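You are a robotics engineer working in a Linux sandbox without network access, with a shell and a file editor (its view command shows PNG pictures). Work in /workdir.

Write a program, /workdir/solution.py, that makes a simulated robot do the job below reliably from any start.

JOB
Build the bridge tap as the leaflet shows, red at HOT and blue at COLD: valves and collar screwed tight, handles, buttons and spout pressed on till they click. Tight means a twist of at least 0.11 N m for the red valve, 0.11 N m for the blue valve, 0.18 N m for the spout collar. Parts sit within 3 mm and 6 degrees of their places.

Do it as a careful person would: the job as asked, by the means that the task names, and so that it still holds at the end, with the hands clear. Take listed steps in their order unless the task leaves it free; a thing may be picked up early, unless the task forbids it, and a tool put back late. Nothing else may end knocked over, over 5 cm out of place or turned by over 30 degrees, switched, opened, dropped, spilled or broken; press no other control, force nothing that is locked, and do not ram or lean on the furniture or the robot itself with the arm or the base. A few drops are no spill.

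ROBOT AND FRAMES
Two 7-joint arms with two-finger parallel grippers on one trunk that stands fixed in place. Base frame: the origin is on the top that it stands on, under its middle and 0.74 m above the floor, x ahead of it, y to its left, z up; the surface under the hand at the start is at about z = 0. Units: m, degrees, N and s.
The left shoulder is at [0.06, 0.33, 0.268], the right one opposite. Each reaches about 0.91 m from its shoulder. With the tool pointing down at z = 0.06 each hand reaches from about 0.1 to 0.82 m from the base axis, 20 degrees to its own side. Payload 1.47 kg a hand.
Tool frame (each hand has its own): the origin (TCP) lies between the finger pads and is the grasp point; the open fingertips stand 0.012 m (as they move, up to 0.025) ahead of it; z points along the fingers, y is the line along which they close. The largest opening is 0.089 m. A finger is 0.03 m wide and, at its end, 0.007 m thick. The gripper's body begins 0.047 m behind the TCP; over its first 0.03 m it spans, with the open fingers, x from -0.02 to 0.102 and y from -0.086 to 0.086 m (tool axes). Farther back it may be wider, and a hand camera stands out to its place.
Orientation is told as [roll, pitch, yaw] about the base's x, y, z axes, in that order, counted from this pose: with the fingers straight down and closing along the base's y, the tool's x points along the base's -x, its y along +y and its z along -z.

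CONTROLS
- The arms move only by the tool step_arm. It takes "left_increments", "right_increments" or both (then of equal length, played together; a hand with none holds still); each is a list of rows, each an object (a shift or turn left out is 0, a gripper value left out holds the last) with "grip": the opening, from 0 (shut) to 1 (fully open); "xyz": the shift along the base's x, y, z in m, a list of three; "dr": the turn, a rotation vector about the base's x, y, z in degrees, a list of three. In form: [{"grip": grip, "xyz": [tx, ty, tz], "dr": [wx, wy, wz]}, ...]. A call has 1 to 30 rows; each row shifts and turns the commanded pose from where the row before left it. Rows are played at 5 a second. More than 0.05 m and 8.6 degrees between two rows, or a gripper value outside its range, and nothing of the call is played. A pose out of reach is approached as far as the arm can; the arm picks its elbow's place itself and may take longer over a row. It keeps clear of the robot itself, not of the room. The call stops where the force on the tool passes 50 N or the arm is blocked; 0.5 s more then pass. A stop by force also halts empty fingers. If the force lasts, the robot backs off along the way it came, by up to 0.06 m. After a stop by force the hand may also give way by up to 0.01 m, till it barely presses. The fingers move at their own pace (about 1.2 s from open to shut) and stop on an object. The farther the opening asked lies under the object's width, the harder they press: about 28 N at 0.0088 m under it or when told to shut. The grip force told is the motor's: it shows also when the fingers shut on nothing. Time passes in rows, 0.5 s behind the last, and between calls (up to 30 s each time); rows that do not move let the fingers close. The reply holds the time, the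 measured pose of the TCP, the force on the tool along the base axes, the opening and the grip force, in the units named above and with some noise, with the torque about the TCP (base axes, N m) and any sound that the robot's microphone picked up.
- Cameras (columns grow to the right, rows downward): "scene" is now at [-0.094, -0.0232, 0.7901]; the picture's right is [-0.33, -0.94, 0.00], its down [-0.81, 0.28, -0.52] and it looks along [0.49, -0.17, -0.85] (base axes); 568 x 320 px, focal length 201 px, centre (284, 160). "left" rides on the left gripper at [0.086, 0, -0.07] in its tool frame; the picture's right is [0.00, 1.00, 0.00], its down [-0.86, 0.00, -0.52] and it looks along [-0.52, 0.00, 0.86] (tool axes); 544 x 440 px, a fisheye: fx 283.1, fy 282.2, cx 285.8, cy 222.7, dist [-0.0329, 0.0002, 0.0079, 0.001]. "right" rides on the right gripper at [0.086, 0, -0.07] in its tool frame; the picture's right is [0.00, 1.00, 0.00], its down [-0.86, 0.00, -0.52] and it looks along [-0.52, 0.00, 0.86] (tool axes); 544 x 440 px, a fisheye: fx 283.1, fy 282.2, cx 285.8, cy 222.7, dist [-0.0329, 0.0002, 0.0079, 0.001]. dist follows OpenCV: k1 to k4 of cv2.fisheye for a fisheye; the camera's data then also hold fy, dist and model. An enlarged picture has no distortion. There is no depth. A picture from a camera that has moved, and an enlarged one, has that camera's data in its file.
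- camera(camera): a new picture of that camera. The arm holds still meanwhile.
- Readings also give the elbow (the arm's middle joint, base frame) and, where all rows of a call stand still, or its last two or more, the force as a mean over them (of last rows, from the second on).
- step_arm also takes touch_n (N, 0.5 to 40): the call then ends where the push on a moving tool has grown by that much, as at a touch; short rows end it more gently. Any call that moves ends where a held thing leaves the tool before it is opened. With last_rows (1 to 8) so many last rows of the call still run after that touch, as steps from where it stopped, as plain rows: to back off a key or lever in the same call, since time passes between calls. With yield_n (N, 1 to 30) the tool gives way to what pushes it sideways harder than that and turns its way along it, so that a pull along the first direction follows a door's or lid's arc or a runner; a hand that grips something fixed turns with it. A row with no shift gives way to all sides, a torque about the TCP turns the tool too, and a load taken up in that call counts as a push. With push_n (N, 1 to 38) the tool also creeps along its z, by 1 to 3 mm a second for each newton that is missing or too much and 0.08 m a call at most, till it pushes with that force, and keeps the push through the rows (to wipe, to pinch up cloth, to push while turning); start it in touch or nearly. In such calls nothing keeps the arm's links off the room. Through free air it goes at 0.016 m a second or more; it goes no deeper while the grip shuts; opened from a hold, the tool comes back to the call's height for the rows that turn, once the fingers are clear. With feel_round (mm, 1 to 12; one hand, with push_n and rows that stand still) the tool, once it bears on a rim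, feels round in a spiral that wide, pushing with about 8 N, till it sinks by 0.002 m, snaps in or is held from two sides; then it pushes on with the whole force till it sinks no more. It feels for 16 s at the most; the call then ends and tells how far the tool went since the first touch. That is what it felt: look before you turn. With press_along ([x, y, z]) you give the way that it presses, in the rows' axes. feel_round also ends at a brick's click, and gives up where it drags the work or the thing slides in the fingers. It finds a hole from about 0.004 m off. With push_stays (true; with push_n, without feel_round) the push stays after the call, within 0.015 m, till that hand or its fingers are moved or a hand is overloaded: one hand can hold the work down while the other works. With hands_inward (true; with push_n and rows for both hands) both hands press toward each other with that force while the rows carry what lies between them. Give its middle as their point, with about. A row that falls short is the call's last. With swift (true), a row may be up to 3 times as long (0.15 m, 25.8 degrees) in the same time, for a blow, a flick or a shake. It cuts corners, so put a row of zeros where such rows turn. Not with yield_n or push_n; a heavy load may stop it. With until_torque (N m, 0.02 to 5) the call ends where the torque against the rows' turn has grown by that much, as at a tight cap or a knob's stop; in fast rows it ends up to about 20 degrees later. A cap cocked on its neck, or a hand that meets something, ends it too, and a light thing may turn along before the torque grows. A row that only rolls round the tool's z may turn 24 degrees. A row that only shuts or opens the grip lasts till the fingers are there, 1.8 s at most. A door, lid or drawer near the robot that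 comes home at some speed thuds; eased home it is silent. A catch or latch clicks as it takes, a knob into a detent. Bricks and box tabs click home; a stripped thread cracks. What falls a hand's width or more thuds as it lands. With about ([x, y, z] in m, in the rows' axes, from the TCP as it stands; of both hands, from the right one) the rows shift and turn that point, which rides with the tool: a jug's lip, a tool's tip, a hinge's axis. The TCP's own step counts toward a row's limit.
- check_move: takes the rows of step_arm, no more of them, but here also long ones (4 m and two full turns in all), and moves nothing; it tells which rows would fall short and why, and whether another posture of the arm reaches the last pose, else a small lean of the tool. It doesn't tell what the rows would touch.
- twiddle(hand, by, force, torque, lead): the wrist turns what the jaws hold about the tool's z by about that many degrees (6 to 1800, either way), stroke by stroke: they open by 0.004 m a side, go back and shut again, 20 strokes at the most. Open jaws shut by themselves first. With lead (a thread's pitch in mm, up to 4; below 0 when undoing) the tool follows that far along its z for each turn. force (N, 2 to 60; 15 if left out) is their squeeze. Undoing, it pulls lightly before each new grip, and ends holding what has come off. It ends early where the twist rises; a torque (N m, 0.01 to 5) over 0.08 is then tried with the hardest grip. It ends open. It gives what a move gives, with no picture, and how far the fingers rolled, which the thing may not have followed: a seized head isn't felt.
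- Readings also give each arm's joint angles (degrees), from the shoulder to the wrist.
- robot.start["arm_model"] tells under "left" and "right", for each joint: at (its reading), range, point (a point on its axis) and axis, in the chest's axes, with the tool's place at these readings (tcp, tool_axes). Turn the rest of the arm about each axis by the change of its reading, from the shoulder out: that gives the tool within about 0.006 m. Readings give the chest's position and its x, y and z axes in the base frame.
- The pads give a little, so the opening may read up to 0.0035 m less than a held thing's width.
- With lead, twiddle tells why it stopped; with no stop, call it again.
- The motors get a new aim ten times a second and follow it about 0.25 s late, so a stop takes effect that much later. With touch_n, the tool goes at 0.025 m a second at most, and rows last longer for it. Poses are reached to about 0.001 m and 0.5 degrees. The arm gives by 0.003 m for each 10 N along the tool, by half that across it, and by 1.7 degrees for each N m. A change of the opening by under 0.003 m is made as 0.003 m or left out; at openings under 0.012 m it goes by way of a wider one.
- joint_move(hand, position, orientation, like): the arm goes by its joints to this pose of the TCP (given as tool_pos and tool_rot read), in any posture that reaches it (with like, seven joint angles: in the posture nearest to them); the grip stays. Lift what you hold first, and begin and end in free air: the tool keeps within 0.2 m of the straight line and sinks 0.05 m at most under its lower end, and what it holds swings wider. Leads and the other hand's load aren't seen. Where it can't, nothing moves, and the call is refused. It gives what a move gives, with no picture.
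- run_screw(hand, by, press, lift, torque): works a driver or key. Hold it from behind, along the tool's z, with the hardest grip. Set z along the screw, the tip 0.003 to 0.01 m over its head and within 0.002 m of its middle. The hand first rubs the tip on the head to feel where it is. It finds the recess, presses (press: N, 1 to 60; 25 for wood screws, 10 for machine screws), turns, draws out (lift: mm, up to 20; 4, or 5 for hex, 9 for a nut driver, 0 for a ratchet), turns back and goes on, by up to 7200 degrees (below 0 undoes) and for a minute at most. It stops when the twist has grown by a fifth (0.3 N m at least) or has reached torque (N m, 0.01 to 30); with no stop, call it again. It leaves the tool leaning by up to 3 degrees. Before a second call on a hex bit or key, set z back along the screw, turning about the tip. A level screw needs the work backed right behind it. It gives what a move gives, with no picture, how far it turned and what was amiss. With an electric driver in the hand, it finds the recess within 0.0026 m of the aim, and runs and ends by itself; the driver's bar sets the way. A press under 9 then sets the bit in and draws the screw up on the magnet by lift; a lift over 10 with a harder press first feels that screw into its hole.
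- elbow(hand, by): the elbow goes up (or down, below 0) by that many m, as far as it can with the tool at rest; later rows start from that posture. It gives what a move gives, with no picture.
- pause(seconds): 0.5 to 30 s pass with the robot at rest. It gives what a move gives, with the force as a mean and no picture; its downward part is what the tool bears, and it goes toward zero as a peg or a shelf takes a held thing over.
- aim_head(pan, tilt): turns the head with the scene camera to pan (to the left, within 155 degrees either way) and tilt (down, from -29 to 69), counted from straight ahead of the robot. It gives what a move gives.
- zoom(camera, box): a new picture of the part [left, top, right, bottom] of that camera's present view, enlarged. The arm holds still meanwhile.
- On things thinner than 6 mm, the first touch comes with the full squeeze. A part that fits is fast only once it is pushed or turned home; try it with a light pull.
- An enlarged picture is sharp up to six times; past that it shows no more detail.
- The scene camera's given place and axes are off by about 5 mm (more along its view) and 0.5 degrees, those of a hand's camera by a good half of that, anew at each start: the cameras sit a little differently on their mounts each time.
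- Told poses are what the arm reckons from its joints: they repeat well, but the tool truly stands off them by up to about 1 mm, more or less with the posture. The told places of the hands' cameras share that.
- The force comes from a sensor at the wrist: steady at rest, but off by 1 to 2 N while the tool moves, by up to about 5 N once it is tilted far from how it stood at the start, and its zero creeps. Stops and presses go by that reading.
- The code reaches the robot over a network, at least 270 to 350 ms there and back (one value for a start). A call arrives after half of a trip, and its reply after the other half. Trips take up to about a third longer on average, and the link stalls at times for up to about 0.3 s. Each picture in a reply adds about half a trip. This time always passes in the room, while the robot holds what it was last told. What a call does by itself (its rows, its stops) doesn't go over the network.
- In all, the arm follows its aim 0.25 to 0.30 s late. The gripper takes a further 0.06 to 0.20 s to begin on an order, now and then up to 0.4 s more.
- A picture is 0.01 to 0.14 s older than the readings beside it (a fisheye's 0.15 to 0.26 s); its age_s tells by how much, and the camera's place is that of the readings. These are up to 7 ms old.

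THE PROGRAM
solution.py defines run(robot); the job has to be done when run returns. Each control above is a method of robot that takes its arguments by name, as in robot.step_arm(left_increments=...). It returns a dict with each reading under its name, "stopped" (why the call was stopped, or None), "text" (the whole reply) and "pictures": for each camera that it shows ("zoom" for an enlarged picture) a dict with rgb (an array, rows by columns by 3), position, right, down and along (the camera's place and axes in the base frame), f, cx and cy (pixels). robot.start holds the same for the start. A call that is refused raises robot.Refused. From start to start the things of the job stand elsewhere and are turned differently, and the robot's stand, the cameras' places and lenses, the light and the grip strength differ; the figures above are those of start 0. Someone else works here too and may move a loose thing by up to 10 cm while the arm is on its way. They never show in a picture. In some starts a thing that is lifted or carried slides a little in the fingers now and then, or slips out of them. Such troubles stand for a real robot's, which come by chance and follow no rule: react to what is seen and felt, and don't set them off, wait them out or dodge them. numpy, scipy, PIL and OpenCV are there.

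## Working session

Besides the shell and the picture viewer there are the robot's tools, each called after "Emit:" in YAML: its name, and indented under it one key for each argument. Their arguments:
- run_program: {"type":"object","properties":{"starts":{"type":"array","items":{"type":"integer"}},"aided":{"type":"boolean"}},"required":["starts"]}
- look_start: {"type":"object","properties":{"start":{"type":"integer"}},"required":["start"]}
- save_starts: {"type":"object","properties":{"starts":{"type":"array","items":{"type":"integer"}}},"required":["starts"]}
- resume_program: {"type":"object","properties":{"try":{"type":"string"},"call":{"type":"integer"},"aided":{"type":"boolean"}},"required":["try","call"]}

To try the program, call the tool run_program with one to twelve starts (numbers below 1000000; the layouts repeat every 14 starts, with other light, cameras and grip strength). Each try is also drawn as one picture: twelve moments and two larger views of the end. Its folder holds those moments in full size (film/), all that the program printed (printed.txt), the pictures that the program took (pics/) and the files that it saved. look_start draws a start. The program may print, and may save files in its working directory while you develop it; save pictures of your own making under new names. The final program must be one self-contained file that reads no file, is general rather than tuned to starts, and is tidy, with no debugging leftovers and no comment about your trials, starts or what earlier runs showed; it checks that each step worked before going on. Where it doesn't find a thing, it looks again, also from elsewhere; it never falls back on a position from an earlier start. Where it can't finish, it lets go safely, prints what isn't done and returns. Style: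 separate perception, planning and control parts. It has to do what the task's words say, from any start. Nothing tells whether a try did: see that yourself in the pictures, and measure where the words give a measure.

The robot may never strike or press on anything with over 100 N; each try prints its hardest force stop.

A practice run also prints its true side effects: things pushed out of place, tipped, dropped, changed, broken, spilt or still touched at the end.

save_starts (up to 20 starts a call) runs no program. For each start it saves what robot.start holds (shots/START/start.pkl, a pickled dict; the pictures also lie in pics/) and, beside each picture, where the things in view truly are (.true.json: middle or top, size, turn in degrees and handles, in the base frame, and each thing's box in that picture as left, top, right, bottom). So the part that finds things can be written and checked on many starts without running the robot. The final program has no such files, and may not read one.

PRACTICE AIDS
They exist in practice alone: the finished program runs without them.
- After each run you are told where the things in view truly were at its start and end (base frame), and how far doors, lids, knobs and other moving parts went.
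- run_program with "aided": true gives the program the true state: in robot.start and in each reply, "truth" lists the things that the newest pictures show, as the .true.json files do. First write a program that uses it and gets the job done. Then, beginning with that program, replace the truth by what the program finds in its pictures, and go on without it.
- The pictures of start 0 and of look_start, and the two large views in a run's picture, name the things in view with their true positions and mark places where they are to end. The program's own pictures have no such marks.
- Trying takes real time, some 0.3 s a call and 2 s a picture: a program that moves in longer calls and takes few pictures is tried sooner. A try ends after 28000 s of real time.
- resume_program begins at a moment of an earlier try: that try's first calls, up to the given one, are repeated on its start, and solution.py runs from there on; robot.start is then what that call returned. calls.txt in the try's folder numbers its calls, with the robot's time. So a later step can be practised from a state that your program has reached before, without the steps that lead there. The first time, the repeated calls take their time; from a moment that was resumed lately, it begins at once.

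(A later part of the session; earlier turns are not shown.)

```bash
cd /workdir; cat src/d_zfind.py src/d_zworld.py
```

```text
def grown(mask, pixels):
    return cv2.dilate(mask, np.ones((2 * int(pixels + 0.5) + 1,) * 2, np.uint8)) > 0


class Evidence:
    """What a view shows of each colour that neither the table nor the things known so far account for."""

    def __init__(self, view, table, things=()):
        self.view, self.things, self.explained = view, [], view.likeness[..., 0].copy()
        top = Shape([Prism(rectangle(*np.outer(table.half - 0.015, (-1, 1)).ravel() / MM), -1, 0)], 1)
        self.open = ~view.blind & (silhouette(view, top, table.place) > 0)
        self.open[[0, -1]] = self.open[:, [0, -1]] = False
        for shape, place in view.screens:
            self.open &= ~grown(silhouette(view, shape, place), 0.001 * view.scale(place[:3, 3]))
        self.gains = view.likeness - self.explained[..., None]
        self.gains[~self.open] = 0
        for thing in things:
            self.add(thing)

    def add(self, thing):
        """Accounts for a thing. Others may stand before its wooden parts, or be hidden behind it."""
        view, shape = self.view, thing.kind.shape
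        for colour in shape.colours:
            mask = silhouette(view, shape, thing.place, colour=colour)
            at = np.nonzero(grown(mask, (0.0015 + 0.015 * shape.radius) * view.scale(thing.middle)) & self.open)
            likeness = view.likeness[at]
            own = np.sqrt(likeness[:, COLOURS.index(colour)]) if colour == "wood" else 1
            self.explained[at] = np.maximum(self.explained[at], own)
            self.gains[at] = np.maximum(likeness - self.explained[at][:, None], 0)
        self.things.append(thing)

    def gain(self, points, colours, shifts=np.zeros(3)):
        """How much better these colours would explain the picture at these points, moved by each of the shifts."""
        view = self.view
        lens = view.camera[:3, :3] @ np.array([[view.f, 0, 0], [0, view.f, 0], [*(view.centre + 0.5), 1]])
        a, b = np.float32((points - view.eye) @ lens), np.float32(shifts @ lens)[..., None, :]
        depth = np.maximum(a[..., 2] + b[..., 2], 0.005)
        column, row = (np.clip((a[..., k] + b[..., k]) / depth, 0, view.size[k] - 1).astype(np.int32) for k in (0, 1))
        return np.float32(self.gains.ravel()[(row * view.size[0] + column) * len(COLOURS) + colours])

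    def near(self, points, kind):
        """Which points appear close to unexplained pixels of a kind's main colour."""
        view, colour = self.view, np.bincount(kind.shape.skin[2]).argmax()
        step = 1 + int(0.0015 * view.f / view.eye[2])
        blur = 1 + int(kind.shape.radius * view.f / view.eye[2] / step)
        news = cv2.blur(np.maximum(np.float32(self.gains[::step, ::step, colour]), 0), (blur, blur))
        pixels = view.project(points)
        return view.shows(pixels) & (view.read(news, np.minimum(pixels / step, np.array(news.shape[::-1]) - 1)) > 0.08)


def floor_under(points, kind, upright, things):
    """The height at which a thing of a kind would rest at each of these points."""
    floor = np.zeros(len(points))
    for thing in things:
        top = thing.kind.shape.pieces[0]
        if top.colour == "wood" and kind.holds:
            over = top.holds(apply(inverse(thing.place), points * (1, 1, 0) + UP * top.high / 2), 0)
            floor[over] = thing.kind.hole[2] if upright and kind.bed is thing.kind else top.high
    return floor


def settled(shape, T, floor):
    """A pose moved up or down till the shape rests at a height."""
    return raised(T, floor - (shape.cloud @ T[2, :3]).min() - T[2, 3])


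def shown(view, shape, T, stride):
    """The surface samples of a shape that face a view, their colours, and the areas that they present to it."""
    points, normals, colours, area = shape.skin
    points, eye = points[::stride], apply(inverse(T), view.eye)
    nearness = np.linalg.norm(eye - shape.middle) / np.linalg.norm(eye - points, axis=1)
    areas = (unit(eye - points) * normals[::stride]).sum(1) * nearness ** 2 * area * stride
    index = np.flatnonzero(areas > 0)
    index = index[~shape.hides(points[index], eye)]
    return points[index], colours[::stride][index], areas[index]


def spacing_of(kind):
    """How closely the table is searched for a kind of thing."""
    return float(np.clip(kind.shape.radius / 12, 0.004, 0.02))


def sharpened(evidences, thing):
    """A thing slid and turned a little, to where it explains most."""
    shape, T = thing.kind.shape, thing.place
    pivot, swings = pose(shape.middle), (0, -1, 1, -2, 2) if abs(T[2, 2]) < 0.7 or thing.kind.period else (0,)
    steps = np.array(list(itertools.product(range(-2, 3), range(-2, 3), [0], [0], [0], swings)), float)
    steps[:, 5] *= 1.5 / shape.radius
    for size in (0.7, 0.35, 0.18):
        poses, gains = nudged(T @ pivot, steps * size * spacing_of(thing.kind)) @ inverse(pivot), 0
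        for evidence in evidences:
            points, colours, areas = shown(evidence.view, shape, T, 1)
            gains = gains + evidence.gain(apply(poses, points), colours) @ areas
        T = poses[gains.argmax()]
    return Thing(thing.kind, T)


def holes_for(kind, things):
    """The places where a thing of a kind can stand in one of these things."""
    holes = [apply(thing.place @ turned(UP, turn), thing.kind.hole)
             for thing in things if thing.kind is kind.bed for turn in (0, 180)]
    return np.reshape(holes, (-1, 3))


def sightings(evidences, kind, rests, table, bases):
    """Rough poses at which a thing of a kind would explain much, each with the area that it would."""
    points, normals, colours, area = kind.shape.skin
    spacing, found = spacing_of(kind), []
    grid = table.cells(spacing)
    for tilt, roll in rests:
        rest = spin((0, 1, 0), tilt) @ spin(UP, roll)
        rest = settled(kind.shape, pose(-rest @ kind.shape.middle * (tilt != 0), rest), 0)
        cells = grid + UP * floor_under(grid, kind, False, bases)[:, None]
        if kind.bed and tilt == 0:
            cells = np.vstack([holes_for(kind, bases), cells[:0 if kind is SPOUT else None]])
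        middles = cells + UP * apply(rest, kind.shape.middle)[2]
        cells = cells[np.any([evidence.near(middles, kind) for evidence in evidences], axis=0)]
        period, turn = 360 if tilt % 180 else kind.period, np.degrees(1.3 * spacing / kind.shape.radius) + 5
        poses = [turned(UP, yaw) @ rest for yaw in np.linspace(0, period, max(1, round(period / turn)), endpoint=False)]
        some = np.flatnonzero(normals @ rest[2, :3] > -0.4)[::9]
        gains, whole = np.zeros((2, len(poses), len(cells)))
        for evidence in evidences:
            sight = np.float32(unit(evidence.view.eye - cells) * area * 9)
            for k, T in enumerate(poses):
                facing = np.maximum(sight @ np.float32(T[:3, :3] @ normals[some].T), 0)
                gains[k] += (evidence.gain(apply(T, points[some]), colours[some], cells) * facing).sum(1)
                whole[k] = np.maximum(whole[k], facing.sum(1))
        gains[gains < (0.1 if usual(Thing(kind, rest)) else 0.3) * whole] = 0
        for _ in range(8):
            if gains.max(initial=0) > 0:
                k, cell = np.unravel_index(gains.argmax(), gains.shape)
                found.append((gains[k, cell], Thing(kind, shifted(poses[k], cells[cell]))))
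                gains[:, np.linalg.norm(cells - cells[cell], axis=1) < min(0.6 * kind.shape.radius, 0.05)] = 0
    return sorted(found, key=lambda sighting: -sighting[0])


def resting(thing, T, floor):
    """The place function for a thing that rests at a height and may slide, turn and rock."""
    kind, axis = thing.kind, T[:3, 2]
    lying = abs(axis[2]) < 0.7
    turns = [UP * np.degrees(0.003 / kind.shape.radius)] if lying or kind.period else []
    if lying and kind is not SPOUT:
        turns += [unit(np.cross(UP, axis)) * 4] + [axis * 15] * (kind.period > 0)
    elif kind.bed and not lying:
        turns += [(1.5, 0, 0), (0, 1.5, 0)]
    place, count = freed(T, np.eye(3)[:2] * 0.003, turns, kind.shape.middle)
    return (lambda numbers: settled(kind.shape, place(numbers), floor)), count


def refined(views, thing, others, slacks=()):
    """A thing moved from a rough pose to where its edges are in the views, after a search as wide as each slack."""
    shape, T, screens = thing.kind.shape, thing.place, [other.screen for other in others]
    floor = floor_under(T[None, :3, 3], thing.kind, T[2, 2] > 0.7, others)[0]
    for slack in slacks:
        offsets = np.linspace(-slack, slack, 11)
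        steps = np.array(list(itertools.product(offsets, offsets, [0], [0], [0], offsets / shape.radius)))
        T = best_supported([Trace(view, shape, T, screens, most=100) for view in views], nudged(T, steps), slack / 8)
    for reaches in ((0.004, 0.003, 0.002), (0.002, 0.0012, 0.0008)):
        traces = [Trace(view, shape, T, screens, most=150) for view in views]
        T = fit(traces, *resting(thing, T, floor), reaches)[0]
    return Thing(thing.kind, T)


def propped(thing, others):
    """Whether a thing can stay as it is: the spout stands only in a hole of its block."""
    misses = np.linalg.norm(holes_for(thing.kind, others) - thing.place[:3, 3], axis=1)
    return thing.kind is not SPOUT or thing.place[2, 2] < 0.7 or misses.min(initial=1) < 0.01


@dataclass
class Rating:
    """How a view bears out a thing.

    seen is the share of it in sight, colour and edges tell how well these agree, clear is the share
    of its surroundings that is accounted for, and news the share of it that nothing else explains.
    """
    seen: float = 0.0
    colour: float = 0.0
    edges: float = 0.0
    clear: float = 0.0
    news: float = 0.0
    area: float = 0.0

    @property
    def good(self):
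        return (self.seen > 0.4 and self.edges > 0.38 and self.news > 0.12
                and (self.colour > 0.5 or self.colour > 0.35 and self.edges > 0.55))

    @property
    def sure(self):
        return self.good and self.seen > 0.85 and self.clear > 0.75 and self.edges > 0.45

    @property
    def merit(self):
        return self.news * self.area * self.edges ** 2 * self.clear


def rate(evidence, thing):
    view, screens = evidence.view, [other.screen for other in evidence.things]
    points, colours, areas = shown(view, *thing.screen, 3)
    index, trace = unhidden(view, apply(thing.place, points), screens), Trace(view, *thing.screen, screens, most=150)
    if len(index) == 0 or len(trace) < 10:
        return Rating()
    points, colours, weights = apply(thing.place, points[index]), colours[index], areas[index]
    likeness = view.read(view.likeness, view.project(points))[np.arange(len(index)), colours]
    rim, normals = trace.drawn(thing.place)
    halo = np.vstack([rim + normals * side * 0.003 * trace.scale for side in (-1, 1)])
    mask = silhouette(view, *thing.screen)
    inside = [view.read(mask, halo + off * 0.002 * trace.scale) for off in np.vstack([np.eye(2), -np.eye(2)])]
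    halo = halo[~np.any(inside, axis=0) & view.read(evidence.open, halo)]
    return Rating(weights.sum() / areas.sum(), weights @ likeness / weights.sum(),
                  trace.support(thing.place, 0.0006).mean(),
                  np.mean(view.read(evidence.explained, halo) > 0.25) if len(halo) else 1.0,
                  weights @ evidence.gain(points, colours) / weights.sum(), weights.sum())


def usual(thing):
    """Whether a thing rests as it was set out, and not as it may after a fall."""
    return thing.place[2, 2] > 0.7 or not thing.kind.falls


def winners(evidence, guesses):
    """Lets rough guesses compete for the unexplained pixels; gives those that hold."""
    queue, won = [(0.8 * gain, thing, None) for gain, thing in guesses], []
    while queue:
        _, thing, rivals = queue.pop(max(range(len(queue)), key=lambda k: queue[k][0]))
        if rivals is None:
            points, colours, areas = shown(evidence.view, *thing.screen, 7)
            if evidence.gain(apply(thing.place, points), colours) @ areas <= 0.1 * areas.sum():
                continue
            thing = refined([evidence.view], sharpened([evidence], thing), evidence.things)
        rating = rate(evidence, thing) if propped(thing, evidence.things) else Rating()
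        if rating.good and rivals == len(won):
            thing.trust = rating.sure + rating.seen * rating.edges * rating.clear
            evidence.add(thing)
            won.append(thing)
        elif rating.good:
            queue.append((rating.merit * (1 if usual(thing) else 0.7), thing, len(won)))
    return won


def labelled(views, tap):
    """The tap's pose with its labels on the -x side, and the sign of y at HOT; 0 if they cannot be read."""
    spots = np.array(list(itertools.product(np.linspace(-7, 7, 6), np.linspace(-18, 18, 12), [0]))) * MM
    readings = []
    for T, hot in itertools.product((tap.place, tap.place @ turned(UP, 180)), (1, -1)):
        score = 0.0
        for view, (side, colour) in itertools.product(views, ((hot, "red"), (-hot, "blue"))):
            points = apply(T, spots + LABEL * (1, side, 1))
            pixels = view.project(points[unhidden(view, points, [tap.screen])])
            score += view.read(view.likeness, pixels)[:, COLOURS.index(colour)].sum() / len(spots)
        readings.append((score, T, hot))
    second, best = sorted(readings, key=lambda reading: reading[0])[-2:]
    return best[1], best[2] * (best[0] > 0.25 + 2 * second[0])


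def share_seen(view, thing, others):
    """How much of the side that a thing turns to a view is in sight."""
    points, _, areas = shown(view, *thing.screen, 7)
    index = unhidden(view, apply(thing.place, points), [other.screen for other in others if other is not thing])
    return areas[index].sum() / max(areas.sum(), 1e-9)


def overlap(a, b):
    """Whether two things cannot both be where they are thought to be."""
    return any(one.kind.shape.holds(apply(inverse(one.place) @ two.place, two.kind.shape.skin[0][::7]), 0).mean() > 0.2
               for one, two in ((a, b), (b, a)) if one.kind is not two.kind.bed)


def in_fingers(view, thing, tool):
    """A part moved to where a view shows it between the fingers, and the share of its edges that agree."""
    shape, T, (x, y, z) = thing.kind.shape, thing.place, tool[:3, :3].T
    pads = pose(apply(tool, (0, 0, fingertip(thing.kind.holds[0].width) - 0.01)))
    slides = np.array(list(itertools.product(range(-6, 7), range(-8, 9), range(-5, 6)))) * (0.0015, 0.0015, 0.06)
    poses = nudged(pads, np.c_[slides[:, :2] @ (x, z), np.outer(slides[:, 2], y)]) @ inverse(pads) @ T
    unlikely = np.linalg.norm(slides * (6, 6, 0.25), axis=1)
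    trace = Trace(view, shape, T)
    if len(trace) < 20:
        return thing, 0.0
    T = best_supported([trace], poses, 0.0006, unlikely * len(trace))
    turns = [y * 3, x * 0.7, z * 0.7] + [T[:3, 2] * 10] * (thing.kind.period == 60)
    for reaches in ((0.002, 0.0012), (0.0012, 0.0008, 0.0005)):
        place = freed(T, (x * 0.002, y * 0.0005, z * 0.002), turns, apply(inverse(T), pads[:3, 3]))
        T, share = fit([Trace(view, shape, T)], *place, reaches)
    return Thing(thing.kind, T), share


class World:
    """What is known of the table and of the things on it.

    loose holds the blocks and the parts that lie about, mounted the parts on the tap by their seats,
    and fallen the kinds that may not be standing as they were set out.
    """

    def __init__(self, table):
        self.table, self.tap, self.leaflet, self.hot = table, None, None, 0
        self.loose, self.mounted, self.fallen = [], {}, set()

    @property
    def built(self):
        return [self.tap, *self.mounted.values()] if self.tap else []

    @property
    def fixed(self):
        return self.built + ([self.leaflet] if self.leaflet else [])

    @property
    def things(self):
        return self.fixed + self.loose

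    def blocks(self, without=None):
        likely = [thing for thing in self.loose if thing.trust > 0.3 or thing.kind is SPOUT]
        return self.table.blocks() + blocks_of(thing for thing in self.fixed + likely if thing is not without)

    def needed(self, kind):
        """How many things of a kind are not on the tap yet."""
        return kind.count - sum(seat.kind is kind for seat in self.mounted)

    def known(self, kind):
        """The loose things of a kind, the most trusted first."""
        return sorted((thing for thing in self.loose if thing.kind is kind), key=lambda thing: -thing.trust)

    def missing(self):
        return [kind for kind in BLOCKS + PARTS if len(self.known(kind)) < self.needed(kind)]

    def forget(self, thing):
        self.loose = [other for other in self.loose if other is not thing]

    def seat_pose(self, seat, height):
        """The pose of a part on its seat, turned as on the leaflet, with its foot at a height."""
        return self.tap.place @ pose((0, seat.side * self.hot * PILLAR_SPACING, height), spin(UP, 180))

    def learn_ground(self, view):
        """Tells a view the tone of the table; false if it shows too little of it."""
        cells = self.table.cells(np.clip(view.eye[2] / 30, 0.005, 0.02))
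        cells = cells[view.sees(view.project(cells))]
        cells = cells[::1 + len(cells) // 1000]
        cells = cells[unhidden(view, cells, [thing.screen for thing in self.things])]
        if len(cells) >= 15:
            view.ground = view.commonest_tone(view.project(cells))
        return view.ground is not None

    def find_fixtures(self, views):
        """Looks for the tap and the leaflet in several views at once."""
        evidences, found = [Evidence(view, self.table) for view in views], []

        def merit(thing):
            ratings = [rate(evidence, thing) for evidence in evidences]
            return sum(rating.merit for rating in ratings if rating.seen > 0.3 and rating.edges > 0.35)

        for kind, slacks in ((TAP, (0.012,)), (LEAFLET, (0.04, 0.012))):
            guesses = sightings(evidences, kind, kind.rests, self.table, [])[:4]
            things = [refined(views, sharpened(evidences, guess), found, slacks) for _, guess in guesses]
            best = max(things, key=merit, default=None)
            if best is None or merit(best) <= 0:
                return
            found.append(best)
            for evidence in evidences:
                evidence.add(best)
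        self.tap, self.leaflet = found
        self.read_labels(views)

    def read_labels(self, views):
        self.tap.place, self.hot = labelled(views, self.tap)

    def update(self, view):
        """Takes in what a view shows of the loose things; gives those that it bears out."""
        if not self.learn_ground(view):
            return []
        evidence, kept, guesses = Evidence(view, self.table, self.fixed), [], []
        for thing in self.loose:
            seen = share_seen(view, thing, self.things)
            if seen > 0.75:
                guesses.append(thing)
            elif seen < 0.3 or not 0 < rate(evidence, thing).colour < 0.3:
                kept.append(thing)
        for thing in kept:
            if thing.trust > 1 or thing.kind in BLOCKS:
                evidence.add(thing)
        won = []
        for kinds in (BLOCKS, PARTS):
            found = [(np.inf, thing) for thing in guesses if thing.kind in kinds]
            for kind in (kind for kind in kinds if self.needed(kind)):
                rests = kind.rests + (kind.falls if kind in self.fallen else ())
                found += sightings([evidence], kind, rests, self.table, evidence.things)
            won += winners(evidence, found)
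        won = [new for new in won if not any(old.trust > new.trust and overlap(old, new) for old in kept)]
        faint = [old for old in guesses if old.trust > 0.6 and rate(evidence, old).news > 0.25]
        kept += [Thing(old.kind, old.place, old.trust - 0.6) for old in faint]
        self.loose = won + [old for old in kept if not any(overlap(old, new) for new in won)]
        return won

    def align(self, view, seat, screens=()):
        """Moves the tap, and what is on it, to where a close view of a seat shows it.

        Gives by how much higher it seems in this view, and the share of its edges that agree.
        """
        frame, screens = self.seat_pose(seat, seat.mouth), [thing.screen for thing in self.things] + list(screens)
        traces = [Trace(view, *thing.screen, screens, frame, 400 if thing is self.tap else 150) for thing in self.built]
        traces = [trace for trace in traces if len(trace)]
        count, fits = sum(map(len, traces)), []
        if count < 25:
            return 0.0, 0.0
        for height in (-2, 0, 2):
            steps = np.array(list(itertools.product(range(-5, 6), range(-5, 6), [height], [0], [0], [0]))) * MM
            T = best_supported(traces, nudged(frame, steps), 0.0006, 10 * np.linalg.norm(steps, axis=1) * count)
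            for reaches in ((0.002, 0.0012, 0.0008), (0.0008, 0.0005), (0.0005, 0.0004)):
                T, share = fit(traces, *freed(T, np.diag((0.004, 0.004, 0.0015)), np.diag((0.2, 0.2, 0.07))), reaches)
            sharp = sum(trace.support(T, 0.0002).sum() for trace in traces) / count
            fits.append((sharp - 10 * np.linalg.norm((T - frame)[:3, 3]), share, T))
        _, share, T = max(fits, key=lambda found: found[0])
        if share <= 0.4:
            return 0.0, share
        pivot, step = pose(frame[:3, 3]), difference(T, frame)
        motion = nudged(pivot, step * (1, 1, 0, 0, 0, 1)) @ inverse(pivot)
        for thing in self.built:
            thing.place = motion @ thing.place
        return step[2], share

    def on_seat(self, view, seat, rise):
        """The part as a close view shows it on its seat, upright or askew; None if it is not seen there."""
        leans = [np.radians(lean) * level(way) for lean in (9, 18, 27) for way in range(0, 360, 30)]
        thing, support = self.best_on_seat(view, seat, rise, [np.zeros(3)])
        bare = self.bareness(view, seat, rise)
        if max(support, bare) < 0.5:
            askew, better = self.best_on_seat(view, seat, rise, leans)
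            if better > max(support + 0.1, 0.42):
                thing, support = askew, better
        return thing if support > np.clip(bare, 0.3, 0.55) else None

    def bareness(self, view, seat, rise):
        """How well a view bears out the edges of the tap that a part on its seat would hide."""
        screens = [(thing.kind.shape, raised(thing.place, rise)) for thing in self.built]
        place, support = self.seat_pose(seat, seat.rest + rise), []
        for screen in screens:
            trace = Trace(view, *screen, screens, place, most=2000)
            trace.keep(seat.kind.shape.hides(trace.points, apply(inverse(place), view.eye)))
            support += list(trace.support(place, 0.0006)) if len(trace) else []
        return np.mean(support) if len(support) >= 10 else 0.0

    def best_on_seat(self, view, seat, rise, leans):
        shape, period, screens = seat.kind.shape, seat.kind.period, [thing.screen for thing in self.built]
        mouth, best = self.seat_pose(seat, seat.mouth + rise), (0.0, self.seat_pose(seat, seat.rest))
        turns = range(0, period, 15) if period < 360 else range(-45, 46, 15)
        slides = np.arange(-3, 4) * MM
        twists = np.radians(np.arange(-6, 7, 6 if period < 360 else 2) if period else [0])
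        depths = np.arange(seat.mouth - seat.home, -0.004, -0.006)
        for lean, turn, depth in itertools.product(leans, turns or [0], depths):
            T = nudged(mouth, np.r_[0, 0, 0, lean]) @ pose(-UP * depth, spin(UP, turn))
            trace = Trace(view, shape, T, screens, most=150)
            if len(trace) >= 10:
                poses = nudged(T, np.array([np.outer(step, T[:3, 2]).ravel() for step in itertools.product(slides, twists)]))
                support = trace.support(poses, 0.0006).mean(1)
                best = max(best, (support.max(), poses[support.argmax()]), key=lambda found: found[0])
        T, slack = best[1], 1 if len(leans) == 1 else 4
        for _ in range(2):
            trace = Trace(view, shape, T, screens)
            place = freed(T, np.diag((0.0003 * slack, 0.0003 * slack, 0.002)),
                          [(slack, 0, 0), (0, slack, 0)] + [UP * 3] * (period > 0))
            T = fit([trace], *place, (0.0015, 0.001, 0.0006))[0]
        return Thing(seat.kind, raised(T, -rise)), float(trace.support(T, 0.0006).mean()) if len(trace) else 0.0
```

```bash
cd /workdir; cat src/e_arm.py src/f_plan.py
```

```text
# ======================================================================
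# PLANNING
# ======================================================================

MOST_LEAN_BACK = 68
# Postures with the arm in an upright plane and the tool pointing down, high over the table.
# The last one is tucked in so far that the arm can swing past the mast.
POISED = np.array([(0, -38, 0, 122, 0, 94, 0), (0, -15, 0, 105, 0, 88, 0), (0, -52, 0, 110, 0, 112, 0)], float)


def screws(points, axes, degrees):
    """The motions (n x 7 x 4 x 4) that turn by these angles about the joints' axes."""
    R = Rotation.from_rotvec((axes * np.radians(degrees)[..., None]).reshape(-1, 3)).as_matrix()
    T = np.tile(np.eye(4), degrees.shape + (1, 1))
    T[..., :3, :3] = R.reshape(degrees.shape + (3, 3))
    T[..., :3, 3] = points - (T[..., :3, :3] @ points[..., None])[..., 0]
    return T


class Arm:
    """The kinematics of one arm. A posture is a row of seven joint angles in degrees."""

    def __init__(self, model, chest):
        self.points = apply(chest, model["point"])
        self.axes = unit(np.array(model["axis"]) @ chest[:3, :3].T)
        self.home = chest @ pose(model["tcp"], axes_from(model["tool_axes"][2], model["tool_axes"][0]))
        back = self.frames(-np.array([model["at"]]))[0]
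        self.points = np.array([apply(T, p) for T, p in zip(back, self.points)])
        self.axes = np.array([T[:3, :3] @ a for T, a in zip(back, self.axes)])
        self.home = back[7] @ self.home
        self.low, self.high = np.array(model["range"]).T
        self.low[1] = max(self.low[1], -MOST_LEAN_BACK)
        self.shoulder = self.points[0]
        self.sense, self.roll = np.sign(self.axes[0, 2]), np.sign(self.axes[6] @ self.home[:3, 2])
        mirror = (1, -np.sign(self.shoulder[1]), 1)
        links = [(link, beads(np.multiply(a, mirror), np.multiply(b, mirror), r)) for link, a, b, r in LINK_COVER]
        self.link = np.concatenate([np.full(len(spheres), link) for link, spheres in links])
        self.cover = np.vstack([spheres for _, spheres in links]) + np.r_[self.shoulder, 0]

    def frames(self, Q):
        """For each posture, the motion of each link away from the all-zero posture."""
        steps = screws(self.points, self.axes, np.asarray(Q, float))
        F = [np.tile(np.eye(4), (len(Q), 1, 1))]
        for k in range(7):
            F.append(F[-1] @ steps[:, k])
        return np.stack(F, 1)

    def tool(self, Q):
        return self.frames(Q)[:, 7] @ self.home

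    def slack(self, Q):
        """How far the joint nearest to one of its limits is from it."""
        return np.minimum(Q - self.low, self.high - Q).min(-1)

    def strain(self, Q):
        """A measure of how awkward postures are: near a limit or a dead point, or far from elbow-up."""
        ease = np.linalg.svd(self.jacobian(Q)[1], compute_uv=False)[:, -1]
        return (np.maximum(1 - self.slack(Q) / 30, 0) ** 2 * 2 + np.maximum(1 - ease / 0.08, 0) ** 2 * 4
                + (Q[:, 2] / 80) ** 2 + (Q[:, 4] / 240) ** 2)

    def spheres(self, posture, gap):
        """The cover of the whole arm and its gripper."""
        F, hand = self.frames([posture]), hand_cover(gap)
        hand = hand[(hand[:, 3] > 0.009) | (np.arange(len(hand)) % 4 == 0)]
        return np.vstack([place_cover(F, self.cover, self.link)[0],
                          np.c_[apply(F[0, 7] @ self.home, hand[:, :3]), hand[:, 3]]])

    def jacobian(self, Q):
        F = self.frames(Q)
        T = F[:, 7] @ self.home
        axes = (F[:, :7, :3, :3] @ self.axes[..., None])[..., 0]
        points = (F[:, :7, :3, :3] @ self.points[..., None])[..., 0] + F[:, :7, :3, 3]
        return T, np.concatenate([np.cross(axes, T[:, None, :3, 3] - points), 0.3 * axes], 2).transpose(0, 2, 1)

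    def solve(self, goals, Q, rounds=30, ease=0.0):
        """Postures near Q that put the tool at the goals, and which of them do.

        With ease, the spare freedom is used to draw the joints away from their limits.
        """
        Q = np.array(Q, float)
        goals = np.broadcast_to(goals, (len(Q), 4, 4))
        for step in range(rounds + 1):
            T, J = self.jacobian(Q)
            turn = Rotation.from_matrix(goals[:, :3, :3] @ T[:, :3, :3].transpose(0, 2, 1)).as_rotvec()
            error = np.c_[goals[:, :3, 3] - T[:, :3, 3], 0.3 * turn]
            size = np.linalg.norm(error, axis=1)
            if step == rounds or (not ease and size.max(initial=0) < 1e-4):
                return Q, size < 5e-4
            push = np.clip(self.low + 25 - Q, 0, 30) - np.clip(Q - self.high + 25, 0, 30)
            push = np.radians(push) * (ease if step < rounds - 6 else 0)
            damping = (1e-5 + 0.05 * size ** 2)[:, None, None] * np.eye(6)
            rest = error[..., None] - J @ push[..., None]
            Jt = J.transpose(0, 2, 1)
            move = np.degrees(push + (Jt @ np.linalg.solve(J @ Jt + damping, rest))[..., 0])
            Q += move / np.maximum(1, np.abs(move).max(1, keepdims=True) / 25)
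            if ease:
                Q[:, ::2] = wrap(Q[:, ::2])
                Q[:, 1::2] = np.clip(Q[:, 1::2], self.low[1::2], self.high[1::2])

    def poised(self, bearings):
        """The poised postures, turned to each of these compass angles: 3 x n x 7."""
        return POISED[:, None] + np.outer(wrap(self.sense * np.asarray(bearings)), np.eye(7)[0])

    def bearing(self, posture):
        """The compass angle of the wrist from the shoulder."""
        return heading(apply(self.frames([posture])[0, 5], self.points[5]) - self.shoulder)

    def seeds(self, goal):
        """Elbow-up postures that face the goal, to start the search from."""
        towards = heading(goal[:3, 3] - 0.2 * goal[:3, 2] - self.shoulder)
        near = apart(goal[:3, 3], self.shoulder) < 0.42
        wrists = ((0, 60), (90, 60), (-90, 60), (170, -50), (-170, -50), (0, -30))
        Q = np.array([[self.sense * (towards + swing), -35 if near else 10, -self.sense * swing,
                       150 if near else 110, roll, bend, 0]
                      for swing in (0, -50, 50) for roll, bend in wrists], float)
        T = self.tool(Q)
        twist = np.arctan2(T[:, :3, 1] @ goal[:3, 0], T[:, :3, 0] @ goal[:3, 0])
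        Q[:, 6] = np.degrees(twist) * self.roll
        Q[:, ::2] = wrap(Q[:, ::2])
        return Q


# Capsules that cover the right arm in its all-zero posture: link, both ends and radius,
# in mm from the shoulder. The left arm is its mirror image.
LINK_COVER = (
    (0, (0, 0, -250), (0, 0, -110), 52), (0, (0, 0, -275), (0, 0, -275), 66), (0, (-60, 0, -235), (-85, 0, -235), 30),
    (1, (0, 0, -100), (0, 0, -20), 51), (1, (0, -14, 0), (0, 30, 0), 53),
    (2, (0, 72, -5), (0, 72, 110), 51), (2, (0, 60, 110), (0, 0, 110), 50), (2, (0, 0, 110), (0, 0, 180), 47),
    (3, (0, 0, 180), (10, 10, 245), 46), (3, (10, 10, 245), (52, 25, 293), 47), (3, (52, 25, 293), (52, -40, 293), 49),
    (4, (52, -66, 293), (-22, -66, 372), 49), (4, (-22, -60, 372), (-22, -5, 378), 47),
    (4, (-25, 0, 378), (-25, 0, 480), 42),
    (5, (-25, -3, 480), (-25, -52, 565), 39), (5, (-25, -52, 565), (-25, -54, 640), 39),
    (6, (-25, -15, 635), (-25, 15, 635), 42), (6, (-25, 0, 640), (-101, 0, 632), 43),
    (6, (-60, 0, 662), (-60, 0, 662), 43), (6, (-101, 0, 635), (-101, 0, 745), 41))


def beads(start, end, radius, spacing=0.7):
    """Spheres (x, y, z, radius in m) along a capsule that is given in mm."""
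    count = 1 + int(np.ceil(np.linalg.norm(np.subtract(end, start)) / (radius * spacing)))
    return np.c_[np.linspace(start, end, count), np.full(count, radius)] * MM


def cover_of(shape, place):
    """Spheres around a shape that stands at this pose."""
    spheres = []
    for T, half, corner in shape.blocks:
        radius, length = np.hypot(*half[:2]) + corner, max(half[2] - corner / 2, 0)
        ends = apply(place @ T, [UP * length, -UP * length]) / MM
        spheres.append(beads(*ends, 1.12 * radius / MM, spacing=1.5))
    return np.vstack(spheres)


def finger_cover(gap):
    """Spheres that cover the ends of the fingers at an opening, in the tool frame."""
    half, tip = gap / 2 / MM, fingertip(gap) / MM
    return np.vstack([beads((x, side * (half + 3.5), tip - 3.8), (x, side * (half + 3.5), tip - 30), 4.0, spacing=1.4)
                      for side in (-1, 1) for x in (-12.5, -4, 4, 12.5)])


def hand_cover(gap):
    """Spheres that cover the gripper at an opening, in the tool frame."""
    half, tip = gap / 2 / MM, fingertip(gap) / MM
    swing = np.arcsin((half - 9) / 55) + 0.4
    capsules = [((89, 0, -79), (89, 0, -79), 23), ((75, 0, -90), (40, 0, -115), 10),
                ((-46, 0, -82), (-46, 0, -98), 22), ((0, -14, -112), (0, 14, -112), 38),
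                ((0, -42, -146), (0, 42, -146), 15), ((0, -18, -82), (0, 18, -82), 33),
                ((0, -26, -62), (0, 26, -62), 23)]
    for side in (-1, 1):
        knee = (0, side * (35 + 44 * np.sin(swing)), -91 + 44 * np.cos(swing))
        capsules += [((0, side * (half + 6), tip - 19), (0, side * (half + 10), tip - 44), 9.5),
                     ((0, side * (half + 12), tip - 48), knee, 14), (knee, (0, side * 35, -91), 13)]
    return np.vstack([beads(*capsule, spacing=1.4) for capsule in capsules] + [finger_cover(gap)])


def carried(spheres, poses):
    """The spheres (n x m x 4) at each of n poses."""
    moved = np.tile(spheres, (len(poses), 1, 1))
    moved[..., :3] = apply(poses, spheres[:, :3])
    return moved


def place_cover(frames, cover, link):
    """The spheres of a cover (n x m x 4) for n sets of link motions."""
    spheres = np.tile(cover, (len(frames), 1, 1))
    for k in np.unique(link):
        spheres[:, link == k] = carried(cover[link == k], frames[:, k])
    return spheres


def between(a, b):
    """For each set of spheres in a, the least distance to the spheres b (one set, or one for each)."""
    p, q = a[..., :3], np.swapaxes(b[..., :3], -1, -2)
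    squares = (p ** 2).sum(-1)[..., None] + (q ** 2).sum(-2)[..., None, :] - 2 * p @ q
    return (np.sqrt(np.abs(squares)) - a[..., 3:] - b[..., None, :, 3]).min((-1, -2))


# Roughly how far the arm's end moves for each degree of each joint.
JOINT_SWEEP = np.radians([0.55, 0.55, 0.45, 0.5, 0.25, 0.28, 0.1])
# The robot refuses to bring its own links nearer to each other than about this.
OWN_MARGIN = 0.018


class Space:
    """The free space of one arm while the other stands still. Clearances are net of safety margins.

    Elbow and hand stay above floor, for as long as it is not known what stands on the table.
    """

    def __init__(self, arm, other, blocks, gap, load=None, floor=-1.0):
        self.arm, self.obstacles, self.other, self.floor = arm, Obstacles(blocks + MAST.blocks), other, floor
        self.gap, self.hand = gap, hand_cover(gap) if load is None else np.vstack([hand_cover(gap), load])
        self.hand_margin = np.where(self.hand[:, 2] > -0.035, 0.001, 0.004)
        self.link = np.r_[arm.link, np.full(len(self.hand), 7)]
        self.cover = np.vstack([arm.cover, np.c_[apply(arm.home, self.hand[:, :3]), self.hand[:, 3]]])
        self.margin = np.r_[np.full(len(arm.link), 0.01), self.hand_margin]
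        self.bulky = (self.cover[:, 3] > 0.009) | (np.arange(len(self.link)) % 4 == 0)

    def hand_clearance(self, tools):
        """The clearance of the gripper alone at these tool poses."""
        fixed, rooms = np.vstack([self.other, self.arm.cover[self.arm.link == 0]]), []
        for batch in np.array_split(tools, 1 + len(tools) // 200):
            spheres = carried(self.hand, batch)
            rooms.append(np.minimum((self.obstacles.clearance(spheres) - self.hand_margin).min(1),
                                    between(spheres[:, self.bulky[len(self.arm.link):]], fixed) - OWN_MARGIN))
        return np.concatenate(rooms)

    def within_reach(self, tools):
        return np.linalg.norm(tools[..., :3, 3] - 0.25 * tools[..., :3, 2] - self.arm.shoulder, axis=-1) < 0.76

    def clearance(self, Q):
        spheres = place_cover(self.arm.frames(Q), self.cover, self.link)
        moving = self.link >= 2
        least = (self.obstacles.clearance(spheres[:, moving]) - self.margin[moving]).min(1)
        least = np.minimum(least, between(spheres[:, moving & self.bulky], self.other) - OWN_MARGIN)
        least = np.minimum(least, (spheres[..., 2] - spheres[..., 3])[:, self.link >= 3].min(1) - self.floor)
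        for outer, inner in ((7, (0, 1, 2, 3, 4)), (6, (0, 1, 2)), (5, (0, 1)), (4, (0,))):
            a, b = spheres[:, (self.link == outer) & self.bulky], spheres[:, np.isin(self.link, inner)]
            least = np.minimum(least, between(a, b) - (OWN_MARGIN if outer >= 6 else 0.005))
        return least

    def narrowest(self, a, b, floor):
        """The least clearance on the joints' straight way between two postures, or one that is under a floor."""
        way, least = np.linspace(a, b, 2 + int(np.abs(b - a) @ JOINT_SWEEP / 0.02)), np.inf
        for k in range(min(3, len(way))):
            if least >= floor:
                least = min(least, self.clearance(way[k::3]).min())
        return least

    def stepping_stones(self, start, goal):
        """Postures that are likely to help on a way: both ends lifted or drawn back, and poised ones between them."""
        ends, stones = np.array([start, goal]), []
        for end, T in zip(ends, self.arm.tool(ends)):
            inward = unit((self.arm.shoulder - T[:3, 3]) * (1, 1, 0))
            shifts = [UP * (height - T[2, 3]) for height in (0.15, 0.25, 0.35, 0.45) if height > T[2, 3]]
            shifts += [UP * 0.05, -0.05 * T[:3, 2], 0.1 * (UP - T[:3, 2]), 0.08 * (UP + inward)]
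            postures, reached = self.arm.solve(np.array([shifted(T, shift) for shift in shifts]), [end] * len(shifts))
            stones += list(postures[reached])
        hubs = self.arm.poised(np.linspace(self.arm.bearing(start), self.arm.bearing(goal), 5))
        hubs[..., 6] = np.linspace(start[6], goal[6], 5)
        return np.vstack([*stones, *hubs, np.linspace(start, goal, 5)[1:-1]])

    def route(self, start, goal, rng):
        """Postures from start to goal between which the joints can go straight, or None.

        The way is the shortest through a net of postures. Till the net holds one, it is widened at random
        and less clearance is asked for.
        """
        nodes, new, tested = np.array([start, goal]), self.stepping_stones(start, goal), {}
        for spread, wish in ((0.05, 15), (0.08, 15), (0.04, 8), (0.12, 8), (0.03, 2), (0.08, 2), (0.2, 2), (0.1, 2)):
            nodes = np.vstack([nodes, new[(self.arm.slack(new) > 3) & (self.clearance(new) > 0)]])
            way = self.shortest(nodes, wish * MM, tested)
            if way is not None:
                return way
            parents = np.r_[(0, 1) * 8, rng.integers(len(nodes), size=20)]
            new = nodes[parents] + rng.normal(0, spread, (len(parents), 7)) / JOINT_SWEEP
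        return None

    def shortest(self, nodes, wish, tested):
        """The shortest way from the first node to the second, low links counting for more.

        It keeps as clear as is wished, or as its ends are. tested keeps the clearances of links between nodes.
        """
        low, rooms = 30 * np.maximum(0.16 - self.arm.tool(nodes)[:, 2, 3], 0), self.clearance(nodes)
        lengths = 0.1 + cdist(nodes * JOINT_SWEEP, nodes * JOINT_SWEEP, "cityblock") * (1 + np.maximum.outer(low, low))
        tightest = np.minimum.outer(rooms, rooms)
        lengths[tightest < min(wish, *rooms[:2])] = np.inf
        need = np.minimum(wish, tightest - 0.002)
        for _ in range(120):
            for a, b in (link for link, room in tested.items() if room < need[link]):
                lengths[a, b] = lengths[b, a] = np.inf
            onward, way = dijkstra(lengths, indices=1, return_predecessors=True)[1], [0]
            if onward[0] < 0:
                break
            while way[-1] != 1:
                way.append(onward[way[-1]])
            for link in zip(way, way[1:]):
                if link not in tested:
                    tested[link] = self.narrowest(*nodes[list(link)], min(need[link], 0.002))
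                if tested[link] < need[link]:
                    break
            else:
                return nodes[way]
        return None

    def postures(self, chains, now, steady=False):
        """For chains of tool poses (n x m x 4 x 4), the best posture to begin each with, and its cost.

        With steady, the last joint is to be near the middle of its range.
        """
        chains = np.asarray(chains)
        costs, best = np.full(len(chains), np.inf), np.zeros((len(chains), 7))
        live = np.flatnonzero(self.within_reach(chains).all(1)) if len(chains) else []
        if len(live):
            live = live[self.hand_clearance(chains[live].reshape(-1, 4, 4)).reshape(len(live), -1).min(1) > 0]
        if len(live) == 0:
            return best, costs
        seeds = [np.vstack([now, self.arm.seeds(chains[i, 0])]) for i in live]
        owner = np.repeat(live, len(seeds[0]))
        Q, good = self.arm.solve(chains[owner, 0], np.vstack(seeds), rounds=24, ease=0.3)
        track, owner = Q[good, None], owner[good]
        for k in range(1, chains.shape[1]):
            Q, good = self.arm.solve(chains[owner, k], track[:, -1], rounds=8)
            good &= np.abs(Q - track[:, -1])[:, :6].max(1) < 35
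            track, owner = np.concatenate([track, Q[:, None]], 1)[good], owner[good]
        good = self.arm.slack(track).min(1) > 6
        track, owner = track[good], owner[good]
        cost = self.arm.strain(track.reshape(-1, 7)).reshape(track.shape[:2]).mean(1)
        cost += np.abs(track[:, 0] - now) @ JOINT_SWEEP * 0.25 + steady * np.abs(track[:, 0, 6]) / 60
        while (cost < costs[owner] - 0.1).any():
            order = np.argsort(cost)
            order = order[cost[order] < costs[owner[order]] - 0.1]
            next_ = order[np.unique(owner[order], return_index=True)[1]]
            room = self.clearance(track[next_].reshape(-1, 7)).reshape(len(next_), -1)
            total = cost[next_] + np.where(room > 0, 20 * np.maximum(0.015 - room, 0), np.inf).mean(1)
            better = total < costs[owner[next_]]
            best[owner[next_[better]]], costs[owner[next_[better]]] = track[next_[better], 0], total[better]
            for i in next_:
                cost[(owner == owner[i]) & (np.abs(track[:, 0] - track[i, 0]).max(1) < 8)] = np.inf
        return best, costs
```

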